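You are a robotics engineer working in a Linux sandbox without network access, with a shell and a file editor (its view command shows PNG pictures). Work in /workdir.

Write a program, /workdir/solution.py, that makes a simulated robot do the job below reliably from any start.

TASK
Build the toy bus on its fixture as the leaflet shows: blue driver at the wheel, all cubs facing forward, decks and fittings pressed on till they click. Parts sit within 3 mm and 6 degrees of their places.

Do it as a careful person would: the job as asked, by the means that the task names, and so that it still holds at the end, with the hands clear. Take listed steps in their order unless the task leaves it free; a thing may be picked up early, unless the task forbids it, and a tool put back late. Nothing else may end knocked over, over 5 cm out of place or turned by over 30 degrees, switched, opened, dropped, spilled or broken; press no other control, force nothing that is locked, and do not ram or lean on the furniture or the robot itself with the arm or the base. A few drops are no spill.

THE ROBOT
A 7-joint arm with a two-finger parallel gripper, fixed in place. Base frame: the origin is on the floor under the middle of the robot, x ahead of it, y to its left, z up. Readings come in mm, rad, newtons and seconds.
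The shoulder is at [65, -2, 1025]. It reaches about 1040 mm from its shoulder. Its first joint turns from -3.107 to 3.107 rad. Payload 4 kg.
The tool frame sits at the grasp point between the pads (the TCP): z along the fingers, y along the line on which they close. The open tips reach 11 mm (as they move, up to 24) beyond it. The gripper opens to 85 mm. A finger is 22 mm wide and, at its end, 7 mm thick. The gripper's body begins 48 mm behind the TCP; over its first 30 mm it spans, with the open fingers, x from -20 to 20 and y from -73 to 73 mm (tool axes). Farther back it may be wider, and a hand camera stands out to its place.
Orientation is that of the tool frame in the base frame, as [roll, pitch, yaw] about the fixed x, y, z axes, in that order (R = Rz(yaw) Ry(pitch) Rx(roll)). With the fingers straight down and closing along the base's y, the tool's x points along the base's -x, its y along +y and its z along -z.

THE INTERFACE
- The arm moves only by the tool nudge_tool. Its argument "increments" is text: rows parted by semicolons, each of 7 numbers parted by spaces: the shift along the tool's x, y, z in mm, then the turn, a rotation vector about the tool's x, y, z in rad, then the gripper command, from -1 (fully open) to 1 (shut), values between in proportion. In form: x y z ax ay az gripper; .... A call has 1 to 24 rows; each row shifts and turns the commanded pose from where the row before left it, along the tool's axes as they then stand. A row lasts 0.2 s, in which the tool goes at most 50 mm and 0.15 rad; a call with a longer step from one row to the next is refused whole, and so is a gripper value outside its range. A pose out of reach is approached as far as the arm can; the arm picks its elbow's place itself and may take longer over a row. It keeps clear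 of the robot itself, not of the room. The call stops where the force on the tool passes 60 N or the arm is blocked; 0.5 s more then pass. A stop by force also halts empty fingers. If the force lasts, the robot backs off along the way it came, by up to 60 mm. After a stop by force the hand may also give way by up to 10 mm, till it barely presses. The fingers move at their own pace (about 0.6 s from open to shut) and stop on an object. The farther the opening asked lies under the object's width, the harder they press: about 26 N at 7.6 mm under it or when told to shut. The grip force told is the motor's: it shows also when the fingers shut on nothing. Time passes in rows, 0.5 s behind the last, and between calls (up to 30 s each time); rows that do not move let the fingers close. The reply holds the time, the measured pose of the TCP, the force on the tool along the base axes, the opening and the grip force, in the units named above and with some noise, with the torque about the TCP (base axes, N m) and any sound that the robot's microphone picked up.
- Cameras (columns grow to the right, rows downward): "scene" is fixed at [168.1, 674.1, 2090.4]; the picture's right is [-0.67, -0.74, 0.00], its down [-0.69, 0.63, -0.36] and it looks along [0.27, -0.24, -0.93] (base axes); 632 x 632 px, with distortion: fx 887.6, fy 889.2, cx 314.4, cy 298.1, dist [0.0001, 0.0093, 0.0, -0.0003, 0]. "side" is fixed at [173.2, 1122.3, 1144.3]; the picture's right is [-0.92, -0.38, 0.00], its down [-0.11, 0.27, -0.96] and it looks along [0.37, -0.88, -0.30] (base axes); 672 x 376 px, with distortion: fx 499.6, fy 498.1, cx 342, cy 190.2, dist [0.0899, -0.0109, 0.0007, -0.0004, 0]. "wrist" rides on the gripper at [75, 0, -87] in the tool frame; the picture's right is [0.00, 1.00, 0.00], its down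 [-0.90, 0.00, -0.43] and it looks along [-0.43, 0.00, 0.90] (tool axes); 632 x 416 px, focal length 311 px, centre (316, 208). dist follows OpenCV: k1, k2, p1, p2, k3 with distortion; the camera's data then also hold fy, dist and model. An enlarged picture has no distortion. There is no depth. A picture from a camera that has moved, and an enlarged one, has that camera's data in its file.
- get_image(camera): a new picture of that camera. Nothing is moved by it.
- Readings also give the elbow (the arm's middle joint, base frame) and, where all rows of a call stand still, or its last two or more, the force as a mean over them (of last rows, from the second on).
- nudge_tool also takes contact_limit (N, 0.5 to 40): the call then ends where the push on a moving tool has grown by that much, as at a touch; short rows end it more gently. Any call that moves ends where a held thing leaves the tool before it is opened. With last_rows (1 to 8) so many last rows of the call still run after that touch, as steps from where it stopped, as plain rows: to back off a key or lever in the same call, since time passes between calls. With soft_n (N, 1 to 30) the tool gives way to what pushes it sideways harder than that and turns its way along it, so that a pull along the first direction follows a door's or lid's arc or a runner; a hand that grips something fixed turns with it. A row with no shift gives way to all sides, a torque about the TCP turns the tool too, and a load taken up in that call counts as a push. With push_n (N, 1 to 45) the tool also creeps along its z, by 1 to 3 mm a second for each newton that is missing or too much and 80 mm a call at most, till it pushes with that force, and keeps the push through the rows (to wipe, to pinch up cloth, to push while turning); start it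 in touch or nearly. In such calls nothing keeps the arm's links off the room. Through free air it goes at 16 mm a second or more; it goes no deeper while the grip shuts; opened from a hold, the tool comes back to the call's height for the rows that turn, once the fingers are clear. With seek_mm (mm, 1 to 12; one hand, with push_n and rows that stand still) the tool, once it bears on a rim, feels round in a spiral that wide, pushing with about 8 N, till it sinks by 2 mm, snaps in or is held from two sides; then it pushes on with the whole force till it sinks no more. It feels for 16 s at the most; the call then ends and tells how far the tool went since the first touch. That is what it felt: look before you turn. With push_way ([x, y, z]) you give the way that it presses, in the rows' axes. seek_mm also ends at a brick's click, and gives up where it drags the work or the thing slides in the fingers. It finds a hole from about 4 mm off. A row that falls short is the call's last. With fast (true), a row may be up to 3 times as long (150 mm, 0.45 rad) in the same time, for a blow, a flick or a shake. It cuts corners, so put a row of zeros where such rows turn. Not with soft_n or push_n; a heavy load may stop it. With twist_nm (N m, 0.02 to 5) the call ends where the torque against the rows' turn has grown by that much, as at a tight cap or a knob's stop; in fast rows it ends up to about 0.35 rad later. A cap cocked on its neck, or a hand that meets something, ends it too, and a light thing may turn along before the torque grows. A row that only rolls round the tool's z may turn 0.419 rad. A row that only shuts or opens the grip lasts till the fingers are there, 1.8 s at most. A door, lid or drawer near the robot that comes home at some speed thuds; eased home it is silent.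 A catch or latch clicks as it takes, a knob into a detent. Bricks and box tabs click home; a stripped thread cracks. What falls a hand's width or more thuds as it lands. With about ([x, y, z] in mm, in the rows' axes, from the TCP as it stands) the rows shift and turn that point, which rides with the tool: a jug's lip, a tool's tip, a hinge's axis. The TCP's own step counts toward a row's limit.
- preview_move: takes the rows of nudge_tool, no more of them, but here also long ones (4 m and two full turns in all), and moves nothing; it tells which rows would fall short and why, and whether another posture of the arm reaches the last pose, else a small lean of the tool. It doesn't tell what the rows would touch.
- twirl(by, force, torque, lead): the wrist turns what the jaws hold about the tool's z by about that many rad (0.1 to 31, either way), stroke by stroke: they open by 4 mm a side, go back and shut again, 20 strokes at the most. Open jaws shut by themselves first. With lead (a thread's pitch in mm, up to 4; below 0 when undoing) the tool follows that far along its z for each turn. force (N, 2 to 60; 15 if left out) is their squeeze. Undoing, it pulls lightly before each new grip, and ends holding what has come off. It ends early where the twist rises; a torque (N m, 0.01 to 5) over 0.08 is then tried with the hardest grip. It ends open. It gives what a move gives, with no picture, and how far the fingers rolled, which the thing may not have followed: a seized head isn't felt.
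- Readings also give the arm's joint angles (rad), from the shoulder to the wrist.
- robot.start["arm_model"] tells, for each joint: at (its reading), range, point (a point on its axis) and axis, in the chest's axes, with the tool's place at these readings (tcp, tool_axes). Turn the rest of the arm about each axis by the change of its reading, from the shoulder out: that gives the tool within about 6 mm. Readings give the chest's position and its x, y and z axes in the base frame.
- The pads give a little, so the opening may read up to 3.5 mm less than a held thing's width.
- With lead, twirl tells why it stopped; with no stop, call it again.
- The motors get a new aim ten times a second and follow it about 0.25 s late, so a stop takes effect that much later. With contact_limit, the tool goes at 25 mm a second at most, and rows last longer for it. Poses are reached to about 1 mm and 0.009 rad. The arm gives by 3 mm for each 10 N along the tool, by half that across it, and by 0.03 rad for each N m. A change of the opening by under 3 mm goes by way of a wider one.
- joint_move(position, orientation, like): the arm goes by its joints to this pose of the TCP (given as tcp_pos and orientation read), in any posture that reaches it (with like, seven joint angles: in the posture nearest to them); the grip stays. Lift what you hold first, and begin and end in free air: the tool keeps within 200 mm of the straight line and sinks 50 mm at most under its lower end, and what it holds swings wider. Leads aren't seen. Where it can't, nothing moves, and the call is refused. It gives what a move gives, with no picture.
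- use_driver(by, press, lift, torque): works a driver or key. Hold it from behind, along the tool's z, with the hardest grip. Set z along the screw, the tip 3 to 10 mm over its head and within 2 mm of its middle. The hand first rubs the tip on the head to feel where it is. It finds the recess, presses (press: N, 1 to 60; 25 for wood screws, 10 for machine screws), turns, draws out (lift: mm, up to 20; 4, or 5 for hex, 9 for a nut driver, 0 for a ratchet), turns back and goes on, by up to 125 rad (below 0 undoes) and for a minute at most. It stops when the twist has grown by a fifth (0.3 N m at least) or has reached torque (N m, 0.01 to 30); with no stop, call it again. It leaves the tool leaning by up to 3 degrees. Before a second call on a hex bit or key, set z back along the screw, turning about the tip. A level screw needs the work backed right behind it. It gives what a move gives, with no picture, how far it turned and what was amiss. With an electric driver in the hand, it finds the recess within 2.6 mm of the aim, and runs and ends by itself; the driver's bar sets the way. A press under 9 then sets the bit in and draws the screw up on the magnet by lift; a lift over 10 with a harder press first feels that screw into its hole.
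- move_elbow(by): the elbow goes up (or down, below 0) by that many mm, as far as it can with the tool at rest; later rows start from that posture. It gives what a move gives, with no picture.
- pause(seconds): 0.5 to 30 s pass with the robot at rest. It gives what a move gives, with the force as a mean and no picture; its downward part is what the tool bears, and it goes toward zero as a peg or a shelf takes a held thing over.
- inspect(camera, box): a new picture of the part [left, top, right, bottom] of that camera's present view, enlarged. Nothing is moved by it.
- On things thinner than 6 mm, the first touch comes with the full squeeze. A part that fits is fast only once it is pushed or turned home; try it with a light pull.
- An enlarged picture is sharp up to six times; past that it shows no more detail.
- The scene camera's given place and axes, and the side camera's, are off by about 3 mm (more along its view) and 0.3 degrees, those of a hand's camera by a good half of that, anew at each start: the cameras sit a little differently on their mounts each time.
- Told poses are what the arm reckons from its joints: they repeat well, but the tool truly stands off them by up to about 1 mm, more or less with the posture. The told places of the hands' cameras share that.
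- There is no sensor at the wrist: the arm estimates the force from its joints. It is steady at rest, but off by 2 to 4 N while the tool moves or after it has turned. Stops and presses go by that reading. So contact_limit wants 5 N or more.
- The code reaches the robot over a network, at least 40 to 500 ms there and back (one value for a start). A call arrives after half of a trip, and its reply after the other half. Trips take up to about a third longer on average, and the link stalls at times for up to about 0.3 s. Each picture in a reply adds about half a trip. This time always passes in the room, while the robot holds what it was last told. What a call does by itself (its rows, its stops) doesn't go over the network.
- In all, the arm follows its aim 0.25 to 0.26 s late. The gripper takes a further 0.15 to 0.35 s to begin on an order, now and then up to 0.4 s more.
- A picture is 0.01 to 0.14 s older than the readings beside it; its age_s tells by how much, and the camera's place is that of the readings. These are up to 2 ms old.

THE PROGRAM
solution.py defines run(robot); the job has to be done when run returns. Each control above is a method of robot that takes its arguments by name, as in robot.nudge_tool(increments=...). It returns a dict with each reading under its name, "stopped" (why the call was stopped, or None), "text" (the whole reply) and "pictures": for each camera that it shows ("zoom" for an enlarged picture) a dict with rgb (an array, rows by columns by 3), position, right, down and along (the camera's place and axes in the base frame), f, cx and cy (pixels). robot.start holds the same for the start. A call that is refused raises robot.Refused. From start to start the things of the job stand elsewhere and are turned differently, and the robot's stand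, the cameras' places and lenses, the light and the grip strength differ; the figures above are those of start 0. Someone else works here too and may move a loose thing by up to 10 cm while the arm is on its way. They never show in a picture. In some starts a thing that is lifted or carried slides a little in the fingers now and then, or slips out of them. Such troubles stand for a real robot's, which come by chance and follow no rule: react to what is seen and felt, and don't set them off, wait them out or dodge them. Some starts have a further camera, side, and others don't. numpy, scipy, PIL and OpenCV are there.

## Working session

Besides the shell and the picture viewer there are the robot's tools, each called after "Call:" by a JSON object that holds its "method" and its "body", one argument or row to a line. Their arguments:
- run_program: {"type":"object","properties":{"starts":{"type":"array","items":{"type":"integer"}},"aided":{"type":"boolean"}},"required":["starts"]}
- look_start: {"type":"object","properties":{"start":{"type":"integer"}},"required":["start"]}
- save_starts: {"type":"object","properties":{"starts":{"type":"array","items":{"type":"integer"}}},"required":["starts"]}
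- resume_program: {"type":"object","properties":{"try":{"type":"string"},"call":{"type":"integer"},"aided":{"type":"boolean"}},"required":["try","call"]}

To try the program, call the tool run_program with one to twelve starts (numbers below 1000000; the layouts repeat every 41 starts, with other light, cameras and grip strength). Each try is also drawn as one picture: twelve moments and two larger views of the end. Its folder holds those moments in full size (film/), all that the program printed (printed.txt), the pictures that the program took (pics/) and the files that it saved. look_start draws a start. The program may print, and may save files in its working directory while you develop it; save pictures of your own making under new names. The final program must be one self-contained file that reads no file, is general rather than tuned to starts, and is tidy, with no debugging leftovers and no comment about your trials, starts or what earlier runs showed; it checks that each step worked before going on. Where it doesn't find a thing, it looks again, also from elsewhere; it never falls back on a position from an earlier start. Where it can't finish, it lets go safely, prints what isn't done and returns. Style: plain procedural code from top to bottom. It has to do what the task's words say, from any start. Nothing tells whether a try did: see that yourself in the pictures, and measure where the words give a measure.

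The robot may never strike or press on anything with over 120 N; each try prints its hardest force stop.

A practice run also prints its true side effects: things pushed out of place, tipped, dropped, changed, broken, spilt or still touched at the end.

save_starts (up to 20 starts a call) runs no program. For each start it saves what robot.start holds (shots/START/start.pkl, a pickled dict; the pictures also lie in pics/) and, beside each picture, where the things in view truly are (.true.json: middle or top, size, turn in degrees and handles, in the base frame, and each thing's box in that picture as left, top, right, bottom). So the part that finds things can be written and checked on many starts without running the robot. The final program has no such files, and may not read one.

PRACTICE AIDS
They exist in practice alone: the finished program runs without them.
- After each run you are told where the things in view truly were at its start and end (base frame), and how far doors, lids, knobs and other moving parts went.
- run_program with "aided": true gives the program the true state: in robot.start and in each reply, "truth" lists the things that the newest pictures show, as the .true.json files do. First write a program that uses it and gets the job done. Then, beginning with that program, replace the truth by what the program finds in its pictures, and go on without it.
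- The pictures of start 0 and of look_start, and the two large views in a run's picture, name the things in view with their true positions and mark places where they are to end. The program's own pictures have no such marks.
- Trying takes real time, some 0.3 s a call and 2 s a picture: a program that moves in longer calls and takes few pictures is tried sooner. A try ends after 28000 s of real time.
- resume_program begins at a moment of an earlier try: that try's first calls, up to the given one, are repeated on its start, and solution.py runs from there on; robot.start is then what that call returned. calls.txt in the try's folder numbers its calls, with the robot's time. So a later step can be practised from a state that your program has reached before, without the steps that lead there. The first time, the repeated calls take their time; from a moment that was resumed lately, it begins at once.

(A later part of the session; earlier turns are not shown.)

Call:
{"method": "run_program", "body": {
  "starts": [90,100,143,101,84,82,93,87,63,68,136,94]
}}

```text
start 90: the program ran to its end; ended at 1612 s after 778 calls; force stops 0; side effects: none; picture: runs/026_start90/film.png
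truly, at the start (base frame, mm): bus chassis middle [447.0, 438.0, 750.0], turned 103.0 degrees; ballast weight middle [704.0, 289.0, 746.0], turned -63.0 degrees; wheel set middle [465.0, 36.0, 763.0], turned -90.0 degrees; wheel set middle [465.0, -26.0, 763.0], turned -90.0 degrees; windscreen middle [370.0, 345.0, 755.0], turned -8.0 degrees; blue driver cub middle [624.0, 286.0, 761.0], turned 169.0 degrees; green passenger cub middle [695.0, 200.0, 761.0], turned -82.0 degrees; green passenger cub middle [690.0, 122.0, 761.0], turned 136.0 degrees; orange passenger cub middle [506.0, 104.0, 761.0], turned 142.0 degrees; orange passenger cub middle [682.0, 54.0, 761.0], turned -50.0 degrees; orange passenger cub middle [713.0, -60.0, 761.0], turned 25.0 degrees; lower deck middle [577.0, 462.0, 759.0], turned -100.0 degrees; steering wheel middle [467.0, 172.0, 748.0], turned 15.0 degrees; deck pillar middle [398.0, 230.0, 765.0], turned -136.0 degrees; deck pillar middle [517.0, -103.0, 765.0], turned 9.0 degrees; deck pillar middle [546.0, 46.0, 765.0], turned 143.0 degrees
truly, at the end (base frame, mm): bus chassis middle [550.0, 240.0, 766.0], turned -90.0 degrees; ballast weight middle [550.0, 240.0, 770.0], turned -90.0 degrees; wheel set middle [550.0, 292.0, 771.0], turned -90.0 degrees; wheel set middle [549.0, 188.0, 771.0], turned 90.0 degrees; windscreen middle [550.0, 208.0, 859.0], turned 90.0 degrees; blue driver cub middle [551.0, 221.0, 803.0], turned 0.0 degrees; green passenger cub middle [549.0, 291.0, 803.0], turned 0.0 degrees; green passenger cub middle [550.0, 256.0, 803.0], turned 1.0 degrees; orange passenger cub middle [549.0, 294.0, 861.0], turned 0.0 degrees; orange passenger cub middle [550.0, 261.0, 861.0], turned 1.0 degrees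; orange passenger cub middle [550.0, 228.0, 861.0], turned 0.0 degrees; lower deck middle [550.0, 240.0, 783.0], turned -90.0 degrees; steering wheel middle [550.0, 199.0, 802.0], turned 30.0 degrees; deck pillar middle [531.0, 316.0, 819.0], turned -78.0 degrees; deck pillar middle [569.0, 196.0, 819.0], turned 47.0 degrees; deck pillar middle [569.0, 316.0, 819.0], turned 178.0 degrees
[723] Setback: the cub doesn't sit right
[778] The bus is built.
[778] END pics 204 t=1612 cpu 203

start 100: the program ran to its end; ended at 1681 s after 758 calls; force stops 0; side effects: none; picture: runs/026_start100/film.png
truly, at the start (base frame, mm): bus chassis middle [408.0, 478.0, 750.0], turned 133.0 degrees; ballast weight middle [419.0, 143.0, 746.0], turned -17.0 degrees; wheel set middle [465.0, -14.0, 763.0], turned -90.0 degrees; wheel set middle [465.0, -76.0, 763.0], turned -90.0 degrees; windscreen middle [623.0, 120.0, 755.0], turned 115.0 degrees; blue driver cub middle [700.0, 290.0, 761.0], turned 74.0 degrees; green passenger cub middle [702.0, 134.0, 761.0], turned -61.0 degrees; green passenger cub middle [509.0, 56.0, 761.0], turned -25.0 degrees; orange passenger cub middle [484.0, 123.0, 761.0], turned -18.0 degrees; orange passenger cub middle [587.0, 41.0, 761.0], turned -33.0 degrees; orange passenger cub middle [618.0, -106.0, 761.0], turned 38.0 degrees; lower deck middle [561.0, 444.0, 759.0], turned -92.0 degrees; steering wheel middle [477.0, 253.0, 748.0], turned 173.0 degrees; deck pillar middle [610.0, 283.0, 765.0], turned -136.0 degrees; deck pillar middle [337.0, -135.0, 765.0], turned -23.0 degrees; deck pillar middle [341.0, 61.0, 765.0], turned 27.0 degrees
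truly, at the end (base frame, mm): bus chassis middle [551.0, 190.0, 766.0], turned -90.0 degrees; ballast weight middle [551.0, 191.0, 770.0], turned 90.0 degrees; wheel set middle [551.0, 242.0, 771.0], turned 90.0 degrees; wheel set middle [551.0, 138.0, 771.0], turned 90.0 degrees; windscreen middle [551.0, 159.0, 859.0], turned -90.0 degrees; blue driver cub middle [551.0, 172.0, 803.0], turned -1.0 degrees; green passenger cub middle [551.0, 207.0, 803.0], turned 0.0 degrees; green passenger cub middle [550.0, 242.0, 803.0], turned 0.0 degrees; orange passenger cub middle [551.0, 245.0, 861.0], turned 0.0 degrees; orange passenger cub middle [550.0, 212.0, 861.0], turned 0.0 degrees; orange passenger cub middle [551.0, 179.0, 861.0], turned -1.0 degrees; lower deck middle [551.0, 190.0, 783.0], turned -90.0 degrees; steering wheel middle [551.0, 149.0, 802.0], turned 150.0 degrees; deck pillar middle [532.0, 266.0, 819.0], turned 164.0 degrees; deck pillar middle [570.0, 146.0, 819.0], turned 28.0 degrees; deck pillar middle [532.0, 146.0, 819.0], turned -5.0 degrees
[758] The bus is built.
[758] END pics 194 t=1680 cpu 168

start 143: the program ran to its end; ended at 1503 s after 814 calls; force stops 0; side effects: none; picture: runs/026_start143/film.png
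truly, at the start (base frame, mm): bus chassis middle [453.0, 589.0, 750.0], turned -88.0 degrees; ballast weight middle [648.0, 325.0, 746.0], turned 42.0 degrees; wheel set middle [465.0, 136.0, 763.0], turned -90.0 degrees; wheel set middle [465.0, 74.0, 763.0], turned -90.0 degrees; windscreen middle [384.0, 506.0, 755.0], turned 25.0 degrees; blue driver cub middle [710.0, 310.0, 761.0], turned 64.0 degrees; green passenger cub middle [562.0, 189.0, 761.0], turned -174.0 degrees; green passenger cub middle [583.0, 118.0, 761.0], turned 10.0 degrees; orange passenger cub middle [690.0, 256.0, 761.0], turned -59.0 degrees; orange passenger cub middle [636.0, 187.0, 761.0], turned -137.0 degrees; orange passenger cub middle [628.0, 251.0, 761.0], turned -65.0 degrees; lower deck middle [533.0, 646.0, 759.0], turned -89.0 degrees; steering wheel middle [467.0, 432.0, 748.0], turned -106.0 degrees; deck pillar middle [531.0, 471.0, 765.0], turned 24.0 degrees; deck pillar middle [484.0, 370.0, 765.0], turned 49.0 degrees; deck pillar middle [533.0, -35.0, 765.0], turned -158.0 degrees
truly, at the end (base frame, mm): bus chassis middle [551.0, 340.0, 766.0], turned -90.0 degrees; ballast weight middle [551.0, 341.0, 770.0], turned 90.0 degrees; wheel set middle [551.0, 393.0, 771.0], turned -90.0 degrees; wheel set middle [550.0, 289.0, 771.0], turned -90.0 degrees; windscreen middle [551.0, 310.0, 859.0], turned 90.0 degrees; blue driver cub middle [551.0, 322.0, 803.0], turned 0.0 degrees; green passenger cub middle [551.0, 392.0, 803.0], turned 0.0 degrees; green passenger cub middle [551.0, 357.0, 803.0], turned -1.0 degrees; orange passenger cub middle [551.0, 362.0, 861.0], turned 0.0 degrees; orange passenger cub middle [551.0, 329.0, 861.0], turned 0.0 degrees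; orange passenger cub middle [551.0, 395.0, 861.0], turned 0.0 degrees; lower deck middle [551.0, 340.0, 783.0], turned -90.0 degrees; steering wheel middle [551.0, 299.0, 802.0], turned 150.0 degrees; deck pillar middle [570.0, 416.0, 819.0], turned -10.0 degrees; deck pillar middle [532.0, 416.0, 819.0], turned 130.0 degrees; deck pillar middle [570.0, 296.0, 819.0], turned -128.0 degrees
[373] Setback: the bonnet doesn't go into its place
[814] The bus is built.
[814] END pics 207 t=1503 cpu 156

start 101: the program ran to its end; ended at 1460 s after 737 calls; force stops 0; side effects: none; picture: runs/026_start101/film.png
truly, at the start (base frame, mm): bus chassis middle [383.0, 328.0, 750.0], turned 5.0 degrees; ballast weight middle [302.0, 229.0, 746.0], turned 147.0 degrees; wheel set middle [415.0, -64.0, 763.0], turned -90.0 degrees; wheel set middle [415.0, -126.0, 763.0], turned -90.0 degrees; windscreen middle [632.0, 156.0, 755.0], turned 172.0 degrees; blue driver cub middle [595.0, 221.0, 761.0], turned 56.0 degrees; green passenger cub middle [577.0, 120.0, 761.0], turned 77.0 degrees; green passenger cub middle [531.0, 17.0, 761.0], turned -65.0 degrees; orange passenger cub middle [626.0, 13.0, 761.0], turned -94.0 degrees; orange passenger cub middle [579.0, 22.0, 761.0], turned -117.0 degrees; orange passenger cub middle [486.0, -199.0, 761.0], turned 73.0 degrees; lower deck middle [517.0, 384.0, 759.0], turned -92.0 degrees; steering wheel middle [430.0, 234.0, 748.0], turned 97.0 degrees; deck pillar middle [378.0, 190.0, 765.0], turned -79.0 degrees; deck pillar middle [476.0, 2.0, 765.0], turned 96.0 degrees; deck pillar middle [336.0, -91.0, 765.0], turned -136.0 degrees
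truly, at the end (base frame, mm): bus chassis middle [500.0, 140.0, 766.0], turned -90.0 degrees; ballast weight middle [501.0, 139.0, 770.0], turned 90.0 degrees; wheel set middle [500.0, 192.0, 771.0], turned 90.0 degrees; wheel set middle [499.0, 88.0, 771.0], turned 90.0 degrees; windscreen middle [500.0, 108.0, 859.0], turned -90.0 degrees; blue driver cub middle [501.0, 121.0, 803.0], turned 0.0 degrees; green passenger cub middle [500.0, 191.0, 803.0], turned 1.0 degrees; green passenger cub middle [500.0, 156.0, 803.0], turned 0.0 degrees; orange passenger cub middle [500.0, 161.0, 861.0], turned 0.0 degrees; orange passenger cub middle [500.0, 194.0, 861.0], turned 0.0 degrees; orange passenger cub middle [500.0, 128.0, 861.0], turned 1.0 degrees; lower deck middle [500.0, 140.0, 783.0], turned -90.0 degrees; steering wheel middle [500.0, 99.0, 802.0], turned 150.0 degrees; deck pillar middle [481.0, 216.0, 819.0], turned -135.0 degrees; deck pillar middle [481.0, 96.0, 819.0], turned 39.0 degrees; deck pillar middle [519.0, 96.0, 819.0], turned -134.0 degrees
[737] The bus is built.
[737] END pics 192 t=1460 cpu 163

start 84: the program ran to its end; ended at 1466 s after 842 calls; force stops 0; side effects: none; picture: runs/026_start84/film.png
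truly, at the start (base frame, mm): bus chassis middle [464.0, 397.0, 750.0], turned -91.0 degrees; ballast weight middle [382.0, 355.0, 746.0], turned -22.0 degrees; wheel set middle [465.0, -64.0, 763.0], turned -90.0 degrees; wheel set middle [465.0, -126.0, 763.0], turned -90.0 degrees; windscreen middle [592.0, 267.0, 755.0], turned -32.0 degrees; blue driver cub middle [701.0, 222.0, 761.0], turned -44.0 degrees; green passenger cub middle [673.0, 161.0, 761.0], turned -142.0 degrees; green passenger cub middle [646.0, 69.0, 761.0], turned 156.0 degrees; orange passenger cub middle [730.0, 57.0, 761.0], turned 72.0 degrees; orange passenger cub middle [670.0, -117.0, 761.0], turned -67.0 degrees; orange passenger cub middle [706.0, -39.0, 761.0], turned 6.0 degrees; lower deck middle [538.0, 412.0, 759.0], turned -91.0 degrees; steering wheel middle [411.0, 168.0, 748.0], turned -50.0 degrees; deck pillar middle [501.0, -258.0, 765.0], turned -168.0 degrees; deck pillar middle [665.0, -63.0, 765.0], turned 66.0 degrees; deck pillar middle [475.0, 86.0, 765.0], turned 73.0 degrees
truly, at the end (base frame, mm): bus chassis middle [550.0, 140.0, 766.0], turned -90.0 degrees; ballast weight middle [551.0, 140.0, 770.0], turned -90.0 degrees; wheel set middle [550.0, 192.0, 771.0], turned 90.0 degrees; wheel set middle [550.0, 87.0, 771.0], turned 90.0 degrees; windscreen middle [551.0, 109.0, 859.0], turned -90.0 degrees; blue driver cub middle [551.0, 121.0, 803.0], turned 0.0 degrees; green passenger cub middle [550.0, 156.0, 803.0], turned -1.0 degrees; green passenger cub middle [550.0, 191.0, 803.0], turned 0.0 degrees; orange passenger cub middle [551.0, 128.0, 861.0], turned 0.0 degrees; orange passenger cub middle [550.0, 161.0, 861.0], turned 1.0 degrees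; orange passenger cub middle [551.0, 194.0, 861.0], turned 0.0 degrees; lower deck middle [550.0, 140.0, 783.0], turned -90.0 degrees; steering wheel middle [550.0, 99.0, 802.0], turned -89.0 degrees; deck pillar middle [569.0, 96.0, 819.0], turned -134.0 degrees; deck pillar middle [569.0, 216.0, 819.0], turned 100.0 degrees; deck pillar middle [531.0, 216.0, 819.0], turned 46.0 degrees
[201] Setback: the arm was stopped in row 8: the held thing left the tool; the commanded pose is now the measured one
[216] STOCK call 204 - 216 lacking {} gone [] new ['lower deck [528, 382, 741] 0.82']
[440] Setback: the arm was stopped in row 8: the held thing left the tool; the commanded pose is now the measured one
[454] STOCK call 443 - 454 lacking {} gone [] new ['flower [535, -70, 741] 0.48']
[842] The bus is built.
[842] END pics 232 t=1466 cpu 153

start 82: the program ran to its end; ended at 1396 s after 732 calls; force stops 0; side effects: none; picture: runs/026_start82/film.png
truly, at the start (base frame, mm): bus chassis middle [405.0, 492.0, 750.0], turned 6.0 degrees; ballast weight middle [682.0, 319.0, 746.0], turned -64.0 degrees; wheel set middle [465.0, 36.0, 763.0], turned -90.0 degrees; wheel set middle [465.0, -26.0, 763.0], turned -90.0 degrees; windscreen middle [452.0, 191.0, 755.0], turned 34.0 degrees; blue driver cub middle [620.0, 297.0, 761.0], turned -51.0 degrees; green passenger cub middle [612.0, 226.0, 761.0], turned -91.0 degrees; green passenger cub middle [573.0, 118.0, 761.0], turned -173.0 degrees; orange passenger cub middle [701.0, 116.0, 761.0], turned -74.0 degrees; orange passenger cub middle [721.0, 42.0, 761.0], turned 133.0 degrees; orange passenger cub middle [654.0, 42.0, 761.0], turned 61.0 degrees; lower deck middle [570.0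, 526.0, 759.0], turned -91.0 degrees; steering wheel middle [574.0, 360.0, 748.0], turned -70.0 degrees; deck pillar middle [484.0, 322.0, 765.0], turned 44.0 degrees; deck pillar middle [689.0, 238.0, 765.0], turned -13.0 degrees; deck pillar middle [702.0, 196.0, 765.0], turned 116.0 degrees
truly, at the end (base frame, mm): bus chassis middle [551.0, 240.0, 766.0], turned -90.0 degrees; ballast weight middle [550.0, 240.0, 770.0], turned -90.0 degrees; wheel set middle [550.0, 293.0, 771.0], turned -90.0 degrees; wheel set middle [550.0, 188.0, 771.0], turned 90.0 degrees; windscreen middle [551.0, 209.0, 859.0], turned 90.0 degrees; blue driver cub middle [551.0, 222.0, 803.0], turned 0.0 degrees; green passenger cub middle [551.0, 292.0, 803.0], turned 0.0 degrees; green passenger cub middle [551.0, 257.0, 803.0], turned 0.0 degrees; orange passenger cub middle [551.0, 295.0, 861.0], turned 1.0 degrees; orange passenger cub middle [550.0, 229.0, 861.0], turned 0.0 degrees; orange passenger cub middle [551.0, 261.0, 861.0], turned 0.0 degrees; lower deck middle [551.0, 240.0, 783.0], turned -90.0 degrees; steering wheel middle [551.0, 199.0, 802.0], turned 29.0 degrees; deck pillar middle [532.0, 316.0, 819.0], turned 98.0 degrees; deck pillar middle [570.0, 316.0, 819.0], turned -16.0 degrees; deck pillar middle [532.0, 196.0, 819.0], turned 87.0 degrees
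[732] The bus is built.
[732] END pics 189 t=1396 cpu 141

start 93: the program ran to its end; ended at 1822 s after 827 calls; force stops 0; side effects: none; picture: runs/026_start93/film.png
truly, at the start (base frame, mm): bus chassis middle [461.0, 387.0, 750.0], turned 107.0 degrees; ballast weight middle [525.0, 517.0, 746.0], turned -125.0 degrees; wheel set middle [515.0, -14.0, 763.0], turned -90.0 degrees; wheel set middle [515.0, -76.0, 763.0], turned -90.0 degrees; windscreen middle [718.0, 358.0, 755.0], turned -11.0 degrees; blue driver cub middle [749.0, 302.0, 761.0], turned 8.0 degrees; green passenger cub middle [664.0, 189.0, 761.0], turned 8.0 degrees; green passenger cub middle [679.0, 104.0, 761.0], turned 97.0 degrees; orange passenger cub middle [521.0, 95.0, 761.0], turned 133.0 degrees; orange passenger cub middle [744.0, 146.0, 761.0], turned 4.0 degrees; orange passenger cub middle [628.0, -69.0, 761.0], turned -74.0 degrees; lower deck middle [595.0, 440.0, 759.0], turned -92.0 degrees; steering wheel middle [513.0, 260.0, 748.0], turned 18.0 degrees; deck pillar middle [448.0, -129.0, 765.0], turned -79.0 degrees; deck pillar middle [391.0, 32.0, 765.0], turned 173.0 degrees; deck pillar middle [664.0, 238.0, 765.0], turned 155.0 degrees
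truly, at the end (base frame, mm): bus chassis middle [601.0, 190.0, 766.0], turned -90.0 degrees; ballast weight middle [601.0, 191.0, 770.0], turned -90.0 degrees; wheel set middle [600.0, 243.0, 771.0], turned 90.0 degrees; wheel set middle [600.0, 138.0, 771.0], turned 90.0 degrees; windscreen middle [600.0, 159.0, 859.0], turned 90.0 degrees; blue driver cub middle [601.0, 172.0, 803.0], turned 1.0 degrees; green passenger cub middle [600.0, 206.0, 803.0], turned 1.0 degrees; green passenger cub middle [600.0, 242.0, 803.0], turned 0.0 degrees; orange passenger cub middle [601.0, 244.0, 861.0], turned 1.0 degrees; orange passenger cub middle [601.0, 212.0, 861.0], turned 0.0 degrees; orange passenger cub middle [600.0, 179.0, 861.0], turned 0.0 degrees; lower deck middle [601.0, 190.0, 783.0], turned -90.0 degrees; steering wheel middle [601.0, 149.0, 802.0], turned 30.0 degrees; deck pillar middle [620.0, 146.0, 819.0], turned -27.0 degrees; deck pillar middle [619.0, 266.0, 819.0], turned -161.0 degrees; deck pillar middle [581.0, 266.0, 819.0], turned 131.0 degrees
[827] The bus is built.
[827] END pics 211 t=1822 cpu 195

start 87: the program ran to its end; ended at 1569 s after 791 calls; force stops 0; side effects: none; picture: runs/026_start87/film.png
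truly, at the start (base frame, mm): bus chassis middle [516.0, 529.0, 750.0], turned 96.0 degrees; ballast weight middle [440.0, 165.0, 746.0], turned 39.0 degrees; wheel set middle [565.0, 36.0, 763.0], turned -90.0 degrees; wheel set middle [565.0, -26.0, 763.0], turned -90.0 degrees; windscreen middle [832.0, 263.0, 755.0], turned -100.0 degrees; blue driver cub middle [725.0, 305.0, 761.0], turned -157.0 degrees; green passenger cub middle [831.0, 214.0, 761.0], turned -103.0 degrees; green passenger cub middle [749.0, 214.0, 761.0], turned 93.0 degrees; orange passenger cub middle [759.0, 171.0, 761.0], turned -14.0 degrees; orange passenger cub middle [706.0, -4.0, 761.0], turned -83.0 degrees; orange passenger cub middle [726.0, 112.0, 761.0], turned 94.0 degrees; lower deck middle [646.0, 509.0, 759.0], turned -92.0 degrees; steering wheel middle [608.0, 367.0, 748.0], turned 135.0 degrees; deck pillar middle [642.0, 7.0, 765.0], turned 129.0 degrees; deck pillar middle [770.0, 71.0, 765.0], turned -16.0 degrees; deck pillar middle [473.0, -34.0, 765.0], turned 131.0 degrees
truly, at the end (base frame, mm): bus chassis middle [651.0, 240.0, 766.0], turned -90.0 degrees; ballast weight middle [651.0, 241.0, 770.0], turned 90.0 degrees; wheel set middle [651.0, 292.0, 771.0], turned -90.0 degrees; wheel set middle [651.0, 188.0, 771.0], turned 90.0 degrees; windscreen middle [650.0, 209.0, 859.0], turned 90.0 degrees; blue driver cub middle [650.0, 222.0, 803.0], turned 0.0 degrees; green passenger cub middle [651.0, 257.0, 803.0], turned 2.0 degrees; green passenger cub middle [650.0, 291.0, 803.0], turned 0.0 degrees; orange passenger cub middle [651.0, 295.0, 861.0], turned 0.0 degrees; orange passenger cub middle [651.0, 229.0, 861.0], turned 0.0 degrees;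 orange passenger cub middle [651.0, 262.0, 861.0], turned 0.0 degrees; lower deck middle [651.0, 240.0, 783.0], turned -90.0 degrees; steering wheel middle [651.0, 199.0, 802.0], turned 151.0 degrees; deck pillar middle [669.0, 316.0, 819.0], turned 161.0 degrees; deck pillar middle [631.0, 316.0, 819.0], turned 18.0 degrees; deck pillar middle [632.0, 196.0, 819.0], turned 95.0 degrees
[791] The bus is built.
[791] END pics 203 t=1569 cpu 145

start 63: the program ran to its end; ended at 1970 s after 931 calls; force stops 0; side effects: none; picture: runs/026_start63/film.png
truly, at the start (base frame, mm): bus chassis middle [348.0, 370.0, 750.0], turned 83.0 degrees; ballast weight middle [242.0, 523.0, 746.0], turned -144.0 degrees; wheel set middle [365.0, 36.0, 763.0], turned -90.0 degrees; wheel set middle [365.0, -26.0, 763.0], turned -90.0 degrees; windscreen middle [361.0, 234.0, 755.0], turned 137.0 degrees; blue driver cub middle [520.0, 359.0, 761.0], turned 58.0 degrees; green passenger cub middle [546.0, 249.0, 761.0], turned 46.0 degrees; green passenger cub middle [606.0, 277.0, 761.0], turned -82.0 degrees; orange passenger cub middle [517.0, 141.0, 761.0], turned -57.0 degrees; orange passenger cub middle [593.0, 101.0, 761.0], turned -53.0 degrees; orange passenger cub middle [533.0, 73.0, 761.0], turned -170.0 degrees; lower deck middle [449.0, 474.0, 759.0], turned -92.0 degrees; steering wheel middle [273.0, 307.0, 748.0], turned 157.0 degrees; deck pillar middle [249.0, 123.0, 765.0], turned 122.0 degrees; deck pillar middle [538.0, -61.0, 765.0], turned 150.0 degrees; deck pillar middle [554.0, 197.0, 765.0], turned 28.0 degrees
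truly, at the end (base frame, mm): bus chassis middle [450.0, 240.0, 766.0], turned -90.0 degrees; ballast weight middle [451.0, 241.0, 770.0], turned -90.0 degrees; wheel set middle [451.0, 292.0, 771.0], turned -90.0 degrees; wheel set middle [451.0, 189.0, 771.0], turned 90.0 degrees; windscreen middle [450.0, 210.0, 859.0], turned 90.0 degrees; blue driver cub middle [450.0, 222.0, 803.0], turned 0.0 degrees; green passenger cub middle [450.0, 292.0, 803.0], turned 0.0 degrees; green passenger cub middle [450.0, 257.0, 803.0], turned 0.0 degrees; orange passenger cub middle [450.0, 295.0, 861.0], turned -1.0 degrees; orange passenger cub middle [450.0, 229.0, 861.0], turned 0.0 degrees; orange passenger cub middle [451.0, 262.0, 861.0], turned 0.0 degrees; lower deck middle [450.0, 240.0, 783.0], turned -90.0 degrees; steering wheel middle [450.0, 199.0, 802.0], turned 149.0 degrees; deck pillar middle [431.0, 196.0, 819.0], turned 91.0 degrees; deck pillar middle [469.0, 196.0, 819.0], turned 176.0 degrees; deck pillar middle [431.0, 316.0, 819.0], turned 82.0 degrees
[301] Setback: the arm was stopped in row 11: the held thing left the tool; the commanded pose is now the measured one
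[314] STOCK call 303 - 314 lacking {} gone [] new ['cub [547, 288, 751] 0.72 LEAN 87']
[397] Setback: the cub can't be made out in the fingers
[412] STOCK call 400 - 412 lacking {} gone [] new ['cub [446, 248, 805] 0.64 LEAN 87']
[931] The bus is built.
[931] END pics 249 t=1970 cpu 299

start 68: the program ran to its end; ended at 1370 s after 732 calls; force stops 0; side effects: none; picture: runs/026_start68/film.png
truly, at the start (base frame, mm): bus chassis middle [432.0, 460.0, 750.0], turned 64.0 degrees; ballast weight middle [356.0, 285.0, 746.0], turned -125.0 degrees; wheel set middle [465.0, 36.0, 763.0], turned -90.0 degrees; wheel set middle [465.0, -26.0, 763.0], turned -90.0 degrees; windscreen middle [659.0, 340.0, 755.0], turned 169.0 degrees; blue driver cub middle [732.0, 283.0, 761.0], turned 55.0 degrees; green passenger cub middle [654.0, 290.0, 761.0], turned -140.0 degrees; green passenger cub middle [681.0, 214.0, 761.0], turned 63.0 degrees; orange passenger cub middle [742.0, 136.0, 761.0], turned 112.0 degrees; orange passenger cub middle [666.0, 116.0, 761.0], turned -119.0 degrees; orange passenger cub middle [573.0, 19.0, 761.0], turned 26.0 degrees; lower deck middle [545.0, 490.0, 759.0], turned -92.0 degrees; steering wheel middle [474.0, 324.0, 748.0], turned 82.0 degrees; deck pillar middle [338.0, 13.0, 765.0], turned -109.0 degrees; deck pillar middle [445.0, 221.0, 765.0], turned -177.0 degrees; deck pillar middle [603.0, 118.0, 765.0], turned 64.0 degrees
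truly, at the end (base frame, mm): bus chassis middle [551.0, 240.0, 766.0], turned -90.0 degrees; ballast weight middle [551.0, 241.0, 770.0], turned -90.0 degrees; wheel set middle [551.0, 292.0, 771.0], turned -90.0 degrees; wheel set middle [551.0, 189.0, 771.0], turned 90.0 degrees; windscreen middle [551.0, 210.0, 859.0], turned -90.0 degrees; blue driver cub middle [550.0, 222.0, 803.0], turned 1.0 degrees; green passenger cub middle [551.0, 292.0, 803.0], turned 1.0 degrees; green passenger cub middle [550.0, 257.0, 803.0], turned 0.0 degrees; orange passenger cub middle [550.0, 262.0, 861.0], turned 0.0 degrees; orange passenger cub middle [551.0, 295.0, 861.0], turned 0.0 degrees; orange passenger cub middle [550.0, 229.0, 861.0], turned 0.0 degrees; lower deck middle [551.0, 240.0, 783.0], turned -90.0 degrees; steering wheel middle [551.0, 199.0, 802.0], turned -90.0 degrees; deck pillar middle [570.0, 196.0, 819.0], turned -71.0 degrees; deck pillar middle [531.0, 316.0, 819.0], turned -121.0 degrees; deck pillar middle [569.0, 316.0, 819.0], turned 93.0 degrees
[732] The bus is built.
[732] END pics 189 t=1370 cpu 145

start 136: the program ran to its end; ended at 1586 s after 829 calls; force stops 0; side effects: none; picture: runs/026_start136/film.png
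truly, at the start (base frame, mm): bus chassis middle [406.0, 661.0, 750.0], turned 128.0 degrees; ballast weight middle [667.0, 474.0, 746.0], turned 154.0 degrees; wheel set middle [465.0, 136.0, 763.0], turned -90.0 degrees; wheel set middle [465.0, 74.0, 763.0], turned -90.0 degrees; windscreen middle [369.0, 512.0, 755.0], turned -50.0 degrees; blue driver cub middle [702.0, 413.0, 761.0], turned 69.0 degrees; green passenger cub middle [636.0, 382.0, 761.0], turned -174.0 degrees; green passenger cub middle [713.0, 261.0, 761.0], turned -9.0 degrees; orange passenger cub middle [648.0, 188.0, 761.0], turned 156.0 degrees; orange passenger cub middle [710.0, 146.0, 761.0], turned 10.0 degrees; orange passenger cub middle [740.0, 60.0, 761.0], turned -16.0 degrees; lower deck middle [557.0, 560.0, 759.0], turned -97.0 degrees; steering wheel middle [402.0, 340.0, 748.0], turned -125.0 degrees; deck pillar middle [622.0, 331.0, 765.0], turned 104.0 degrees; deck pillar middle [604.0, 125.0, 765.0], turned 145.0 degrees; deck pillar middle [565.0, 9.0, 765.0], turned 99.0 degrees
truly, at the end (base frame, mm): bus chassis middle [550.0, 340.0, 766.0], turned -90.0 degrees; ballast weight middle [551.0, 340.0, 770.0], turned -90.0 degrees; wheel set middle [550.0, 392.0, 771.0], turned 89.0 degrees; wheel set middle [550.0, 288.0, 771.0], turned -90.0 degrees; windscreen middle [551.0, 309.0, 859.0], turned -90.0 degrees; blue driver cub middle [550.0, 322.0, 803.0], turned 1.0 degrees; green passenger cub middle [551.0, 391.0, 803.0], turned 1.0 degrees; green passenger cub middle [550.0, 357.0, 803.0], turned -2.0 degrees; orange passenger cub middle [551.0, 395.0, 861.0], turned 0.0 degrees; orange passenger cub middle [551.0, 362.0, 861.0], turned -1.0 degrees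; orange passenger cub middle [550.0, 329.0, 861.0], turned -1.0 degrees; lower deck middle [550.0, 340.0, 783.0], turned -90.0 degrees; steering wheel middle [550.0, 299.0, 802.0], turned 149.0 degrees; deck pillar middle [531.0, 416.0, 819.0], turned 165.0 degrees; deck pillar middle [531.0, 296.0, 819.0], turned -119.0 degrees; deck pillar middle [569.0, 296.0, 819.0], turned 134.0 degrees
[225] Setback: the arm was stopped in row 10: the held thing left the tool; the commanded pose is now the measured one
[238] STOCK call 227 - 238 lacking {} gone [] new ['lower deck [568, 375, 820] 0.56 LEAN 173']
[829] The bus is built.
[829] END pics 218 t=1586 cpu 199

start 94: the program ran to its end; ended at 1494 s after 776 calls; force stops 0; side effects: none; picture: runs/026_start94/film.png
truly, at the start (base frame, mm): bus chassis middle [427.0, 541.0, 750.0], turned 76.0 degrees; ballast weight middle [452.0, 301.0, 746.0], turned -52.0 degrees; wheel set middle [515.0, 86.0, 763.0], turned -90.0 degrees; wheel set middle [515.0, 24.0, 763.0], turned -90.0 degrees; windscreen middle [656.0, 559.0, 755.0], turned 166.0 degrees; blue driver cub middle [694.0, 287.0, 761.0], turned 64.0 degrees; green passenger cub middle [738.0, 378.0, 761.0], turned -45.0 degrees; green passenger cub middle [745.0, 208.0, 761.0], turned -150.0 degrees; orange passenger cub middle [692.0, 214.0, 761.0], turned 26.0 degrees; orange passenger cub middle [701.0, 99.0, 761.0], turned 29.0 degrees; orange passenger cub middle [782.0, -36.0, 761.0], turned -105.0 degrees; lower deck middle [587.0, 557.0, 759.0], turned 84.0 degrees; steering wheel middle [509.0, 340.0, 748.0], turned 91.0 degrees; deck pillar middle [728.0, 39.0, 765.0], turned 81.0 degrees; deck pillar middle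 [632.0, -47.0, 765.0], turned 108.0 degrees; deck pillar middle [651.0, 135.0, 765.0], turned 74.0 degrees
truly, at the end (base frame, mm): bus chassis middle [601.0, 290.0, 766.0], turned -90.0 degrees; ballast weight middle [601.0, 291.0, 770.0], turned -90.0 degrees; wheel set middle [601.0, 342.0, 771.0], turned -90.0 degrees; wheel set middle [601.0, 239.0, 771.0], turned -90.0 degrees; windscreen middle [601.0, 260.0, 859.0], turned -90.0 degrees; blue driver cub middle [600.0, 272.0, 803.0], turned 1.0 degrees; green passenger cub middle [600.0, 342.0, 803.0], turned 0.0 degrees; green passenger cub middle [601.0, 307.0, 803.0], turned -1.0 degrees; orange passenger cub middle [600.0, 345.0, 861.0], turned 0.0 degrees; orange passenger cub middle [601.0, 312.0, 861.0], turned -1.0 degrees; orange passenger cub middle [600.0, 279.0, 861.0], turned 0.0 degrees; lower deck middle [601.0, 290.0, 783.0], turned -90.0 degrees; steering wheel middle [601.0, 249.0, 802.0], turned 30.0 degrees; deck pillar middle [619.0, 366.0, 819.0], turned 108.0 degrees; deck pillar middle [582.0, 246.0, 819.0], turned 75.0 degrees; deck pillar middle [581.0, 366.0, 819.0], turned 163.0 degrees
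[776] The bus is built.
[776] END pics 199 t=1494 cpu 128
```

```bash
cd /workdir && wc -l src/* && cat dev/mk.sh && diff -r src dev/src_026 && echo same; ls; cat src/00_head.py src/10_geom.py src/20_shapes.py
```

```text
   16 src/00_head.py
  163 src/10_geom.py
  154 src/20_shapes.py
  164 src/30_fit.py
  372 src/35_find.py
  218 src/40_arm.py
  140 src/45_look.py
  319 src/50_grip.py
  308 src/60_handle.py
  163 src/70_job.py
 2017 total
#!/bin/bash
# usage: mk.sh extra.py  -> solution.py from src + extra
cd /workdir; cat src/*.py > solution.py; for f in "$@"; do cat $f >> solution.py; done; python3 -m py_compile solution.py
same
__pycache__
dev
pics
runs
shots
solution.py
src
start0
"""Builds the toy bus on its fixture, in the order of the leaflet.

Every part is known by its shape. The scene camera finds the parts, the hand camera measures them by
fitting their edges, and each is gripped, checked in the fingers, set in, pressed home and checked again.
Lengths are in mm and angles in degrees; a pose is a 4 x 4 matrix in the base frame.
"""
import itertools
import re

import cv2
import numpy as np
from scipy.ndimage import binary_fill_holes, distance_transform_edt, median_filter
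from scipy.spatial import ConvexHull
from scipy.spatial.transform import Rotation


# ---------------------------------------------------------------- geometry

def unit(v):
    v = np.asarray(v, float)
    return v / np.maximum(np.linalg.norm(v, axis=-1, keepdims=True), 1e-12)


def wrap(angle, period=360.0):
    return (angle + period / 2) % period - period / 2


def level(angle):
    """The level unit vector with this heading in degrees."""
    return np.array([np.cos(np.radians(angle)), np.sin(np.radians(angle)), 0.0])


def pose(place=(0, 0, 0), yaw=0.0, turn=None):
    T = np.eye(4)
    T[:3, :3] = Rotation.from_euler("z", yaw, degrees=True).as_matrix() if turn is None else turn
    T[:3, 3] = place
    return T


def apply(T, points):
    return np.asarray(points, float) @ T[:3, :3].T + T[:3, 3]


def inverse(T):
    return pose(-T[:3, :3].T @ T[:3, 3], turn=T[:3, :3].T)


def twist(step):
    """The pose for a shift (mm) and a rotation vector (degrees)."""
    return pose(step[:3], turn=Rotation.from_rotvec(step[3:], degrees=True).as_matrix())


def untwist(T):
    return np.r_[T[:3, 3], Rotation.from_matrix(T[:3, :3]).as_rotvec(degrees=True)]


def yaw_of(T):
    return np.degrees(np.arctan2(T[1, 0], T[0, 0]))


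def lean_of(T):
    return np.degrees(np.arccos(np.clip(T[2, 2], -1, 1)))


def circle(radius, x=0.0, y=0.0, n=24):
    a = 2 * np.pi * np.arange(n) / n
    return np.c_[x + radius * np.cos(a), y + radius * np.sin(a)]


def oblong(x0, x1, y0, y1):
    return np.array([[x0, y0], [x1, y0], [x1, y1], [x0, y1]], float)


def at_height(outline, z):
    return np.c_[outline, np.full(len(outline), float(z))]


def prism(outline, z0, z1):
    return np.vstack([at_height(outline, z0), at_height(outline, z1)])


def box(x0, x1, y0, y1, z0, z1):
    return prism(oblong(x0, x1, y0, y1), z0, z1)


def lathe(profile, x=0.0, y=0.0, n=24):
    """Points of a turned solid; the profile lists (radius, height)."""
    return np.vstack([at_height(circle(r, x, y, n), z) for r, z in profile])


def ball(middle, radii, n=16):
    a = np.linspace(-1.45, 1.45, n // 2 + 1)
    return lathe(zip(np.cos(a), np.sin(a)), n=n) * radii + middle


def skin(faces, pitch):
    """Points about a pitch apart all over these triangles."""
    points = []
    for a, b, c in faces:
        n = int(max(np.linalg.norm(b - a), np.linalg.norm(c - a), np.linalg.norm(c - b)) / pitch) + 1
        i, j = np.triu_indices(n + 1)
        points.append(a + np.outer(i / n, b - a) + np.outer(1 - j / n, c - a))
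    points = np.vstack(points)
    return points[np.unique(np.round(points / pitch), axis=0, return_index=True)[1]]


def build(solids, marks=(), period=360, roll=360):
    """A shape from convex solids (paint, points) and closed lines drawn on them (points, outward normal).

    It looks the same after a turn by the period about its z (0 for a round thing), or by the roll about its y.
    """
    corners, edges, sides, planes, paints, faces = [], [], [], [], [], []
    count = 0
    for paint, points in solids:
        hull = ConvexHull(points)
        normals = hull.equations[:, :3]
        for i, (face, neighbours) in enumerate(zip(hull.simplices, hull.neighbors)):
            for k, j in enumerate(neighbours):
                if j > i and normals[i] @ normals[j] < 0.9999:
                    edges.append(np.delete(face, k) + count)
                    sides.append([normals[i], normals[j]])
        planes.append(np.unique(hull.equations.round(5), axis=0))
        paints.append(paint)
        faces += list(points[hull.simplices])
        corners.append(points)
        count += len(points)
    sharp = [a @ b < 0.6 for a, b in sides]
    for points, normal in marks:
        n = len(points)
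        edges += [[count + i, count + (i + 1) % n] for i in range(n)]
        sides += [[unit(normal)] * 2] * n
        sharp += [True] * n
        corners.append(points)
        count += n
    corners = np.vstack(corners)
    low, high = corners.min(0), corners.max(0)
    radius = np.linalg.norm(high - low) / 2
    return dict(corners=corners, edges=np.array(edges), sides=np.array(sides), sharp=np.array(sharp),
                planes=planes, paints=np.array(paints), solids=[points for _, points in solids],
                middle=(low + high) / 2, radius=radius, period=period, roll=roll,
                skin=skin(faces, max(1.5, radius / 40)))


def first_hits(shape, eye, points, margin=0.0):
    """Where the rays from the eye through the points enter the shape (1 is at the point), and which solid."""
    rays = (points - eye).astype(np.float32)
    nearest, solid = np.full(len(points), np.inf), np.full(len(points), -1)
    for k, planes in enumerate(shape["planes"]):
        rate = rays @ planes[:, :3].T.astype(np.float32)
        rate[np.abs(rate) < 1e-6] = 1e-6
        t = -(planes[:, :3] @ eye + planes[:, 3] + margin).astype(np.float32) / rate
        enter = np.where(rate < 0, t, 0).max(1)
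        hit = (enter < np.where(rate > 0, t, np.inf).min(1)) & (enter < nearest)
        nearest[hit], solid[hit] = enter[hit], k
    return nearest, solid


def hidden(points, eye, things):
    """Which points lie behind any of the things, given as (shape, pose)."""
    behind = np.zeros(len(points), bool)
    for shape, T in things:
        back = inverse(T)
        behind |= first_hits(shape, apply(back, eye), apply(back, points), 0.12)[0] < 1
    return behind


def edge_samples(shape, eye, count):
    """Corner pairs and fractions of points spread evenly over the edges that face the eye, and their pitch."""
    a, b = shape["corners"][shape["edges"].T]
    sight = unit(eye - a)
    facing = np.einsum("ijk,ik->ij", shape["sides"], sight)
    shown = ((facing[:, 0] > 0) != (facing[:, 1] > 0)) | (shape["sharp"] & (facing.min(1) > 0.12))
    length = np.linalg.norm(np.cross(b - a, sight), axis=1) * shown
    total = np.cumsum(length)
    along = (np.arange(count) + 0.5) * total[-1] / count
    which = np.searchsorted(total, along)
    return shape["edges"][which], 1 - (total[which] - along) / length[which], total[-1] / count


# ---------------------------------------------------------------- the things (x forward, z up from the foot)

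UP = (0, 0, 1)


def nosed(half_length, half_width, corner):
    x, y = half_length, half_width
    return np.array([[-x, -y], [x - corner, -y], [x, corner - y], [x, y - corner], [x - corner, y], [-x, y]])


def peg(x, y, radius, z0, z1):
    return lathe([(radius, z0), (radius, z1 - 1), (radius - 1, z1)], x, y, 12)


def flat(outline, z):
    return at_height(outline, z), UP


def facing_front(outline, x):
    return np.c_[np.full(len(outline), float(x)), outline], (1, 0, 0)


def on_both_sides(outline, y):
    return [(np.insert(outline, 1, side * y, axis=1), (0, side, 0)) for side in (-1, 1)]


def fixture_shape():
    solids = [("grey", box(-111.7, 111.7, -51.8, 51.8, 0, 6)), ("grey", box(-87.5, 87.5, -21.8, 21.8, 6, 15.7))]
    walls = [(-85.6, 0, 180, 26.2), (85.6, 0, 0, 14.1)]
    for side in (-1, 1):
        walls += [(-80.3, side * 26.6, side * 90, 5), (79.5, side * 20.5, side * 45, 8.3)]
        solids += [("grey", box(side * 111.7, side * 134.2, -12, 12, 0, 5.8)),
                   ("grey", lathe([(5.1, 5.8), (5.1, 6.7)], side * 124.4, 0, 16))]
    for x, y, yaw, half in walls:
        section = [(0, 6), (3.8, 6), (3.8, 20.9), (1.3, 20.9), (0, 19.1)]
        solids.append(("black", apply(pose((x, y, 0), yaw), [[a, b, z] for a, z in section for b in (-half, half)])))
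    arrow = np.array([[15.8, -45.6], [27.2, -41.1], [15.8, -36.6]])
    return build(solids, [flat(oblong(-30, 30, -48.1, -34.1), 6), flat(arrow, 6)])


def stand_shape():
    solids = [("grey", box(-62, 62, -42, 42, 0, 3))]
    for s in (-1, 1):
        solids += [("grey", box(s * 62, s * 84.2, -12, 12, 0, 3)), ("grey", lathe([(5, 3), (5, 6)], s * 74.2, 0, 16))]
        solids += [("grey", box(s * 31 + t * 12, s * 31 + t * 16, -42, 42, 3, 6.4)) for t in (-1, 1)]
    return build(solids, period=180)


def leaflet_shape():
    lean = pose(turn=Rotation.from_euler("y", -60, degrees=True).as_matrix())
    return build([("white", apply(lean, box(0, 303, -210, 210, 0, 2)))])


def chassis_shape():
    solids = [("blue", prism(nosed(85, 26, 12), 0.4, 8)), ("blue", peg(71, 0, 2.9, 8, 19)),
              ("blue", peg(-74, 0, 2.9, 8, 19))]
    prong = [(2.45, 8), (5.8, 8), (5.8, 21), (4.3, 21), (2.45, 18.3)]
    for s in (-1, 1):
        solids += [("blue", box(s * 20.5, s * 23, -12.5, 12.5, 8, 11.9)),
                   ("blue", box(-20.5, 20.5, s * 12.5, s * 15, 8, 11.9))]
        for t in (-1, 1):
            solids.append(("blue", box(s * 52 - 2.45, s * 52 + 2.45, t * 17, t * 22, 8, 12.8)))
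            solids += [("blue", np.array([[s * 52 + u * a, t * y, z] for a, z in prong for y in (17, 22)]))
                       for u in (-1, 1)]
    return build(solids)


def wheel_set_shape():
    def on_axle(profile, n):
        return lathe(profile, n=n)[:, [0, 2, 1]] + [0, 0, 20]

    solids = [("white", on_axle([(6, -15.1), (6, 15.1)], 16)), ("grey", on_axle([(2, -28.2), (2, 28.2)], 10))]
    marks = []
    for s in (-1, 1):
        solids.append(("black", on_axle([(18.3, s * 28.2), (19.9, s * 29.8), (19.9, s * 36.2), (18.3, s * 37.9)], 32)))
        marks += [(on_axle([(12.45, s * 28.2)], 24), (0, -s, 0)), (on_axle([(12.45, s * 37.9)], 24), (0, s, 0))]
    return build(solids, marks, period=180, roll=1)


def lower_deck_shape():
    solids = [("red", prism(nosed(85, 26, 12), 0.3, 30)), ("red", peg(41, 0, 2.4, 30, 37.2))]
    for side in (-1, 1):
        solids += [("red", peg(x, side * 19, 2.9, 30, 38.2)) for x in (-76, 44)]
        solids.append(("red", peg(67, side * 11, 2.4, 30, 37.2)))
    return build(solids, [flat(circle(12.4, x, 0, 32), 30) for x in (-52, -17, 18)])


def upper_deck_shape():
    outline = np.vstack([circle(5.4, x, y, 16) for x in (-63.7, 63.7) for y in (-20.7, 20.7)])
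    marks = [flat(circle(12.1, x, 0, 32), 16) for x in (-39, -6, 27)]
    marks += [flat(circle(3.4, x, y, 16), 16) for x in (-60, 60) for y in (-19, 19)]
    marks += [flat(oblong(42.3, 52.3, -14.2, 14.2), 16), *on_both_sides(oblong(-60, 60, 5.2, 9), 26.1)]
    return build([("yellow", prism(outline, 0.4, 16))], marks)


def bonnet_shape():
    grille = [facing_front(oblong(-10, 10, z - 1.15, z + 1.15), 14) for z in (4.1, 7.95, 11.8)]
    return build([("yellow", prism(nosed(14, 23.9, 10.7), 0.3, 14.8)), ("yellow", peg(1.4, 0, 2.45, 14.8, 22.2))],
                 grille)


def petals(heading, spread, z, radius, thickness):
    return [("purple", ball(level(heading + 72 * k) * spread + [0, 0, z], (radius, radius, thickness), 10))
            for k in range(5)]


def steering_wheel_shape():
    ring = [(7.9, 12.8), (8.7, 13), (9.3, 13.6), (9.5, 14.4), (9.4, 14.95), (9.1, 15.2)]
    spokes = [(apply(pose(yaw=yaw), at_height(oblong(1, 5.8, y, y), 15.2)[:2]), UP) for yaw in (0, 120, 240) for y in (-1, 1)]
    return build([("grey", lathe([(6, 0), (6, 1.2), (4.8, 3.9)])), ("grey", lathe([(4.8, 3), (4.8, 11.3)])),
                  ("grey", lathe(ring, n=30))], spokes, 120)


def pillar_shape():
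    return build([("white", lathe([(6.9, 0), (6.9, 9), (5.55, 10.7)])), ("white", lathe([(5.55, 10), (5.55, 42)])),
                  ("white", lathe([(5.55, 41), (6.6, 41.8), (6.6, 42.1)])),
                  ("white", lathe([(3, 42), (3, 49), (2, 50.1)], n=16))], period=0)


def cub_shape():
    a = np.linspace(0, np.pi / 2, 5)
    middle, radii = np.array([0, 0, 28.7]), np.array([10.4, 12.4, 11.3])
    solids = [("shirt", lathe([(9.5, 0.3), (10.5, 1.3), *zip(4.4 + 6.1 * np.cos(a), 14.8 + 6.1 * np.sin(a))])),
              ("cream", ball(middle, radii, 20)), ("cream", ball((9.2, 0, 26.1), (2.7, 4.45, 3.2), 10)),
              *petals(180, 3.75, 39.9, 3, 2.55)]
    marks = [facing_front(circle(1.35, 0, z, 8), 10.5) for z in (9, 13.5)]
    marks.append(facing_front(circle(1, n=8) * [1.2, 0.7] + [0, 27.3], 11.8))
    for side in (-1, 1):
        solids.append(("cream", ball((0, side * 9.5, 34.8), (2, 3.4, 3.4), 12)))
        eye = circle(1, n=8) * [0.7, 0.85] + [side * 4.85, 31.7]
        eye = np.c_[10.55 * np.sqrt(1 - (((eye - middle[1:]) / radii[1:]) ** 2).sum(1)), eye]
        marks.append((eye, (eye.mean(0) - middle) / radii ** 2))
    return build(solids, marks)


SHAPES = {
    "fixture": fixture_shape(),
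    "stand": stand_shape(),
    "leaflet": leaflet_shape(),
    "chassis": chassis_shape(),
    "ballast": build([("grey", box(-19.9, 19.9, -11.8, 11.8, 0.2, 13))], period=180, roll=180),
    "wheel set": wheel_set_shape(),
    "lower deck": lower_deck_shape(),
    "steering wheel": steering_wheel_shape(),
    "cub": cub_shape(),
    "bonnet": bonnet_shape(),
    "flower": build([("purple", lathe([(6.05, 0.2), (6.05, 10.6)])), *petals(90, 5.3, 12, 4.05, 3.45)], period=72),
    "pillar": pillar_shape(),
    "upper deck": upper_deck_shape(),
    "windscreen": build([("grey", box(-4, 4, -13, 13, 0.2, 11)), ("cyan", box(-1.85, 1.85, -16.6, 16.6, 11.7, 30.5))],
                        period=180),
}
```

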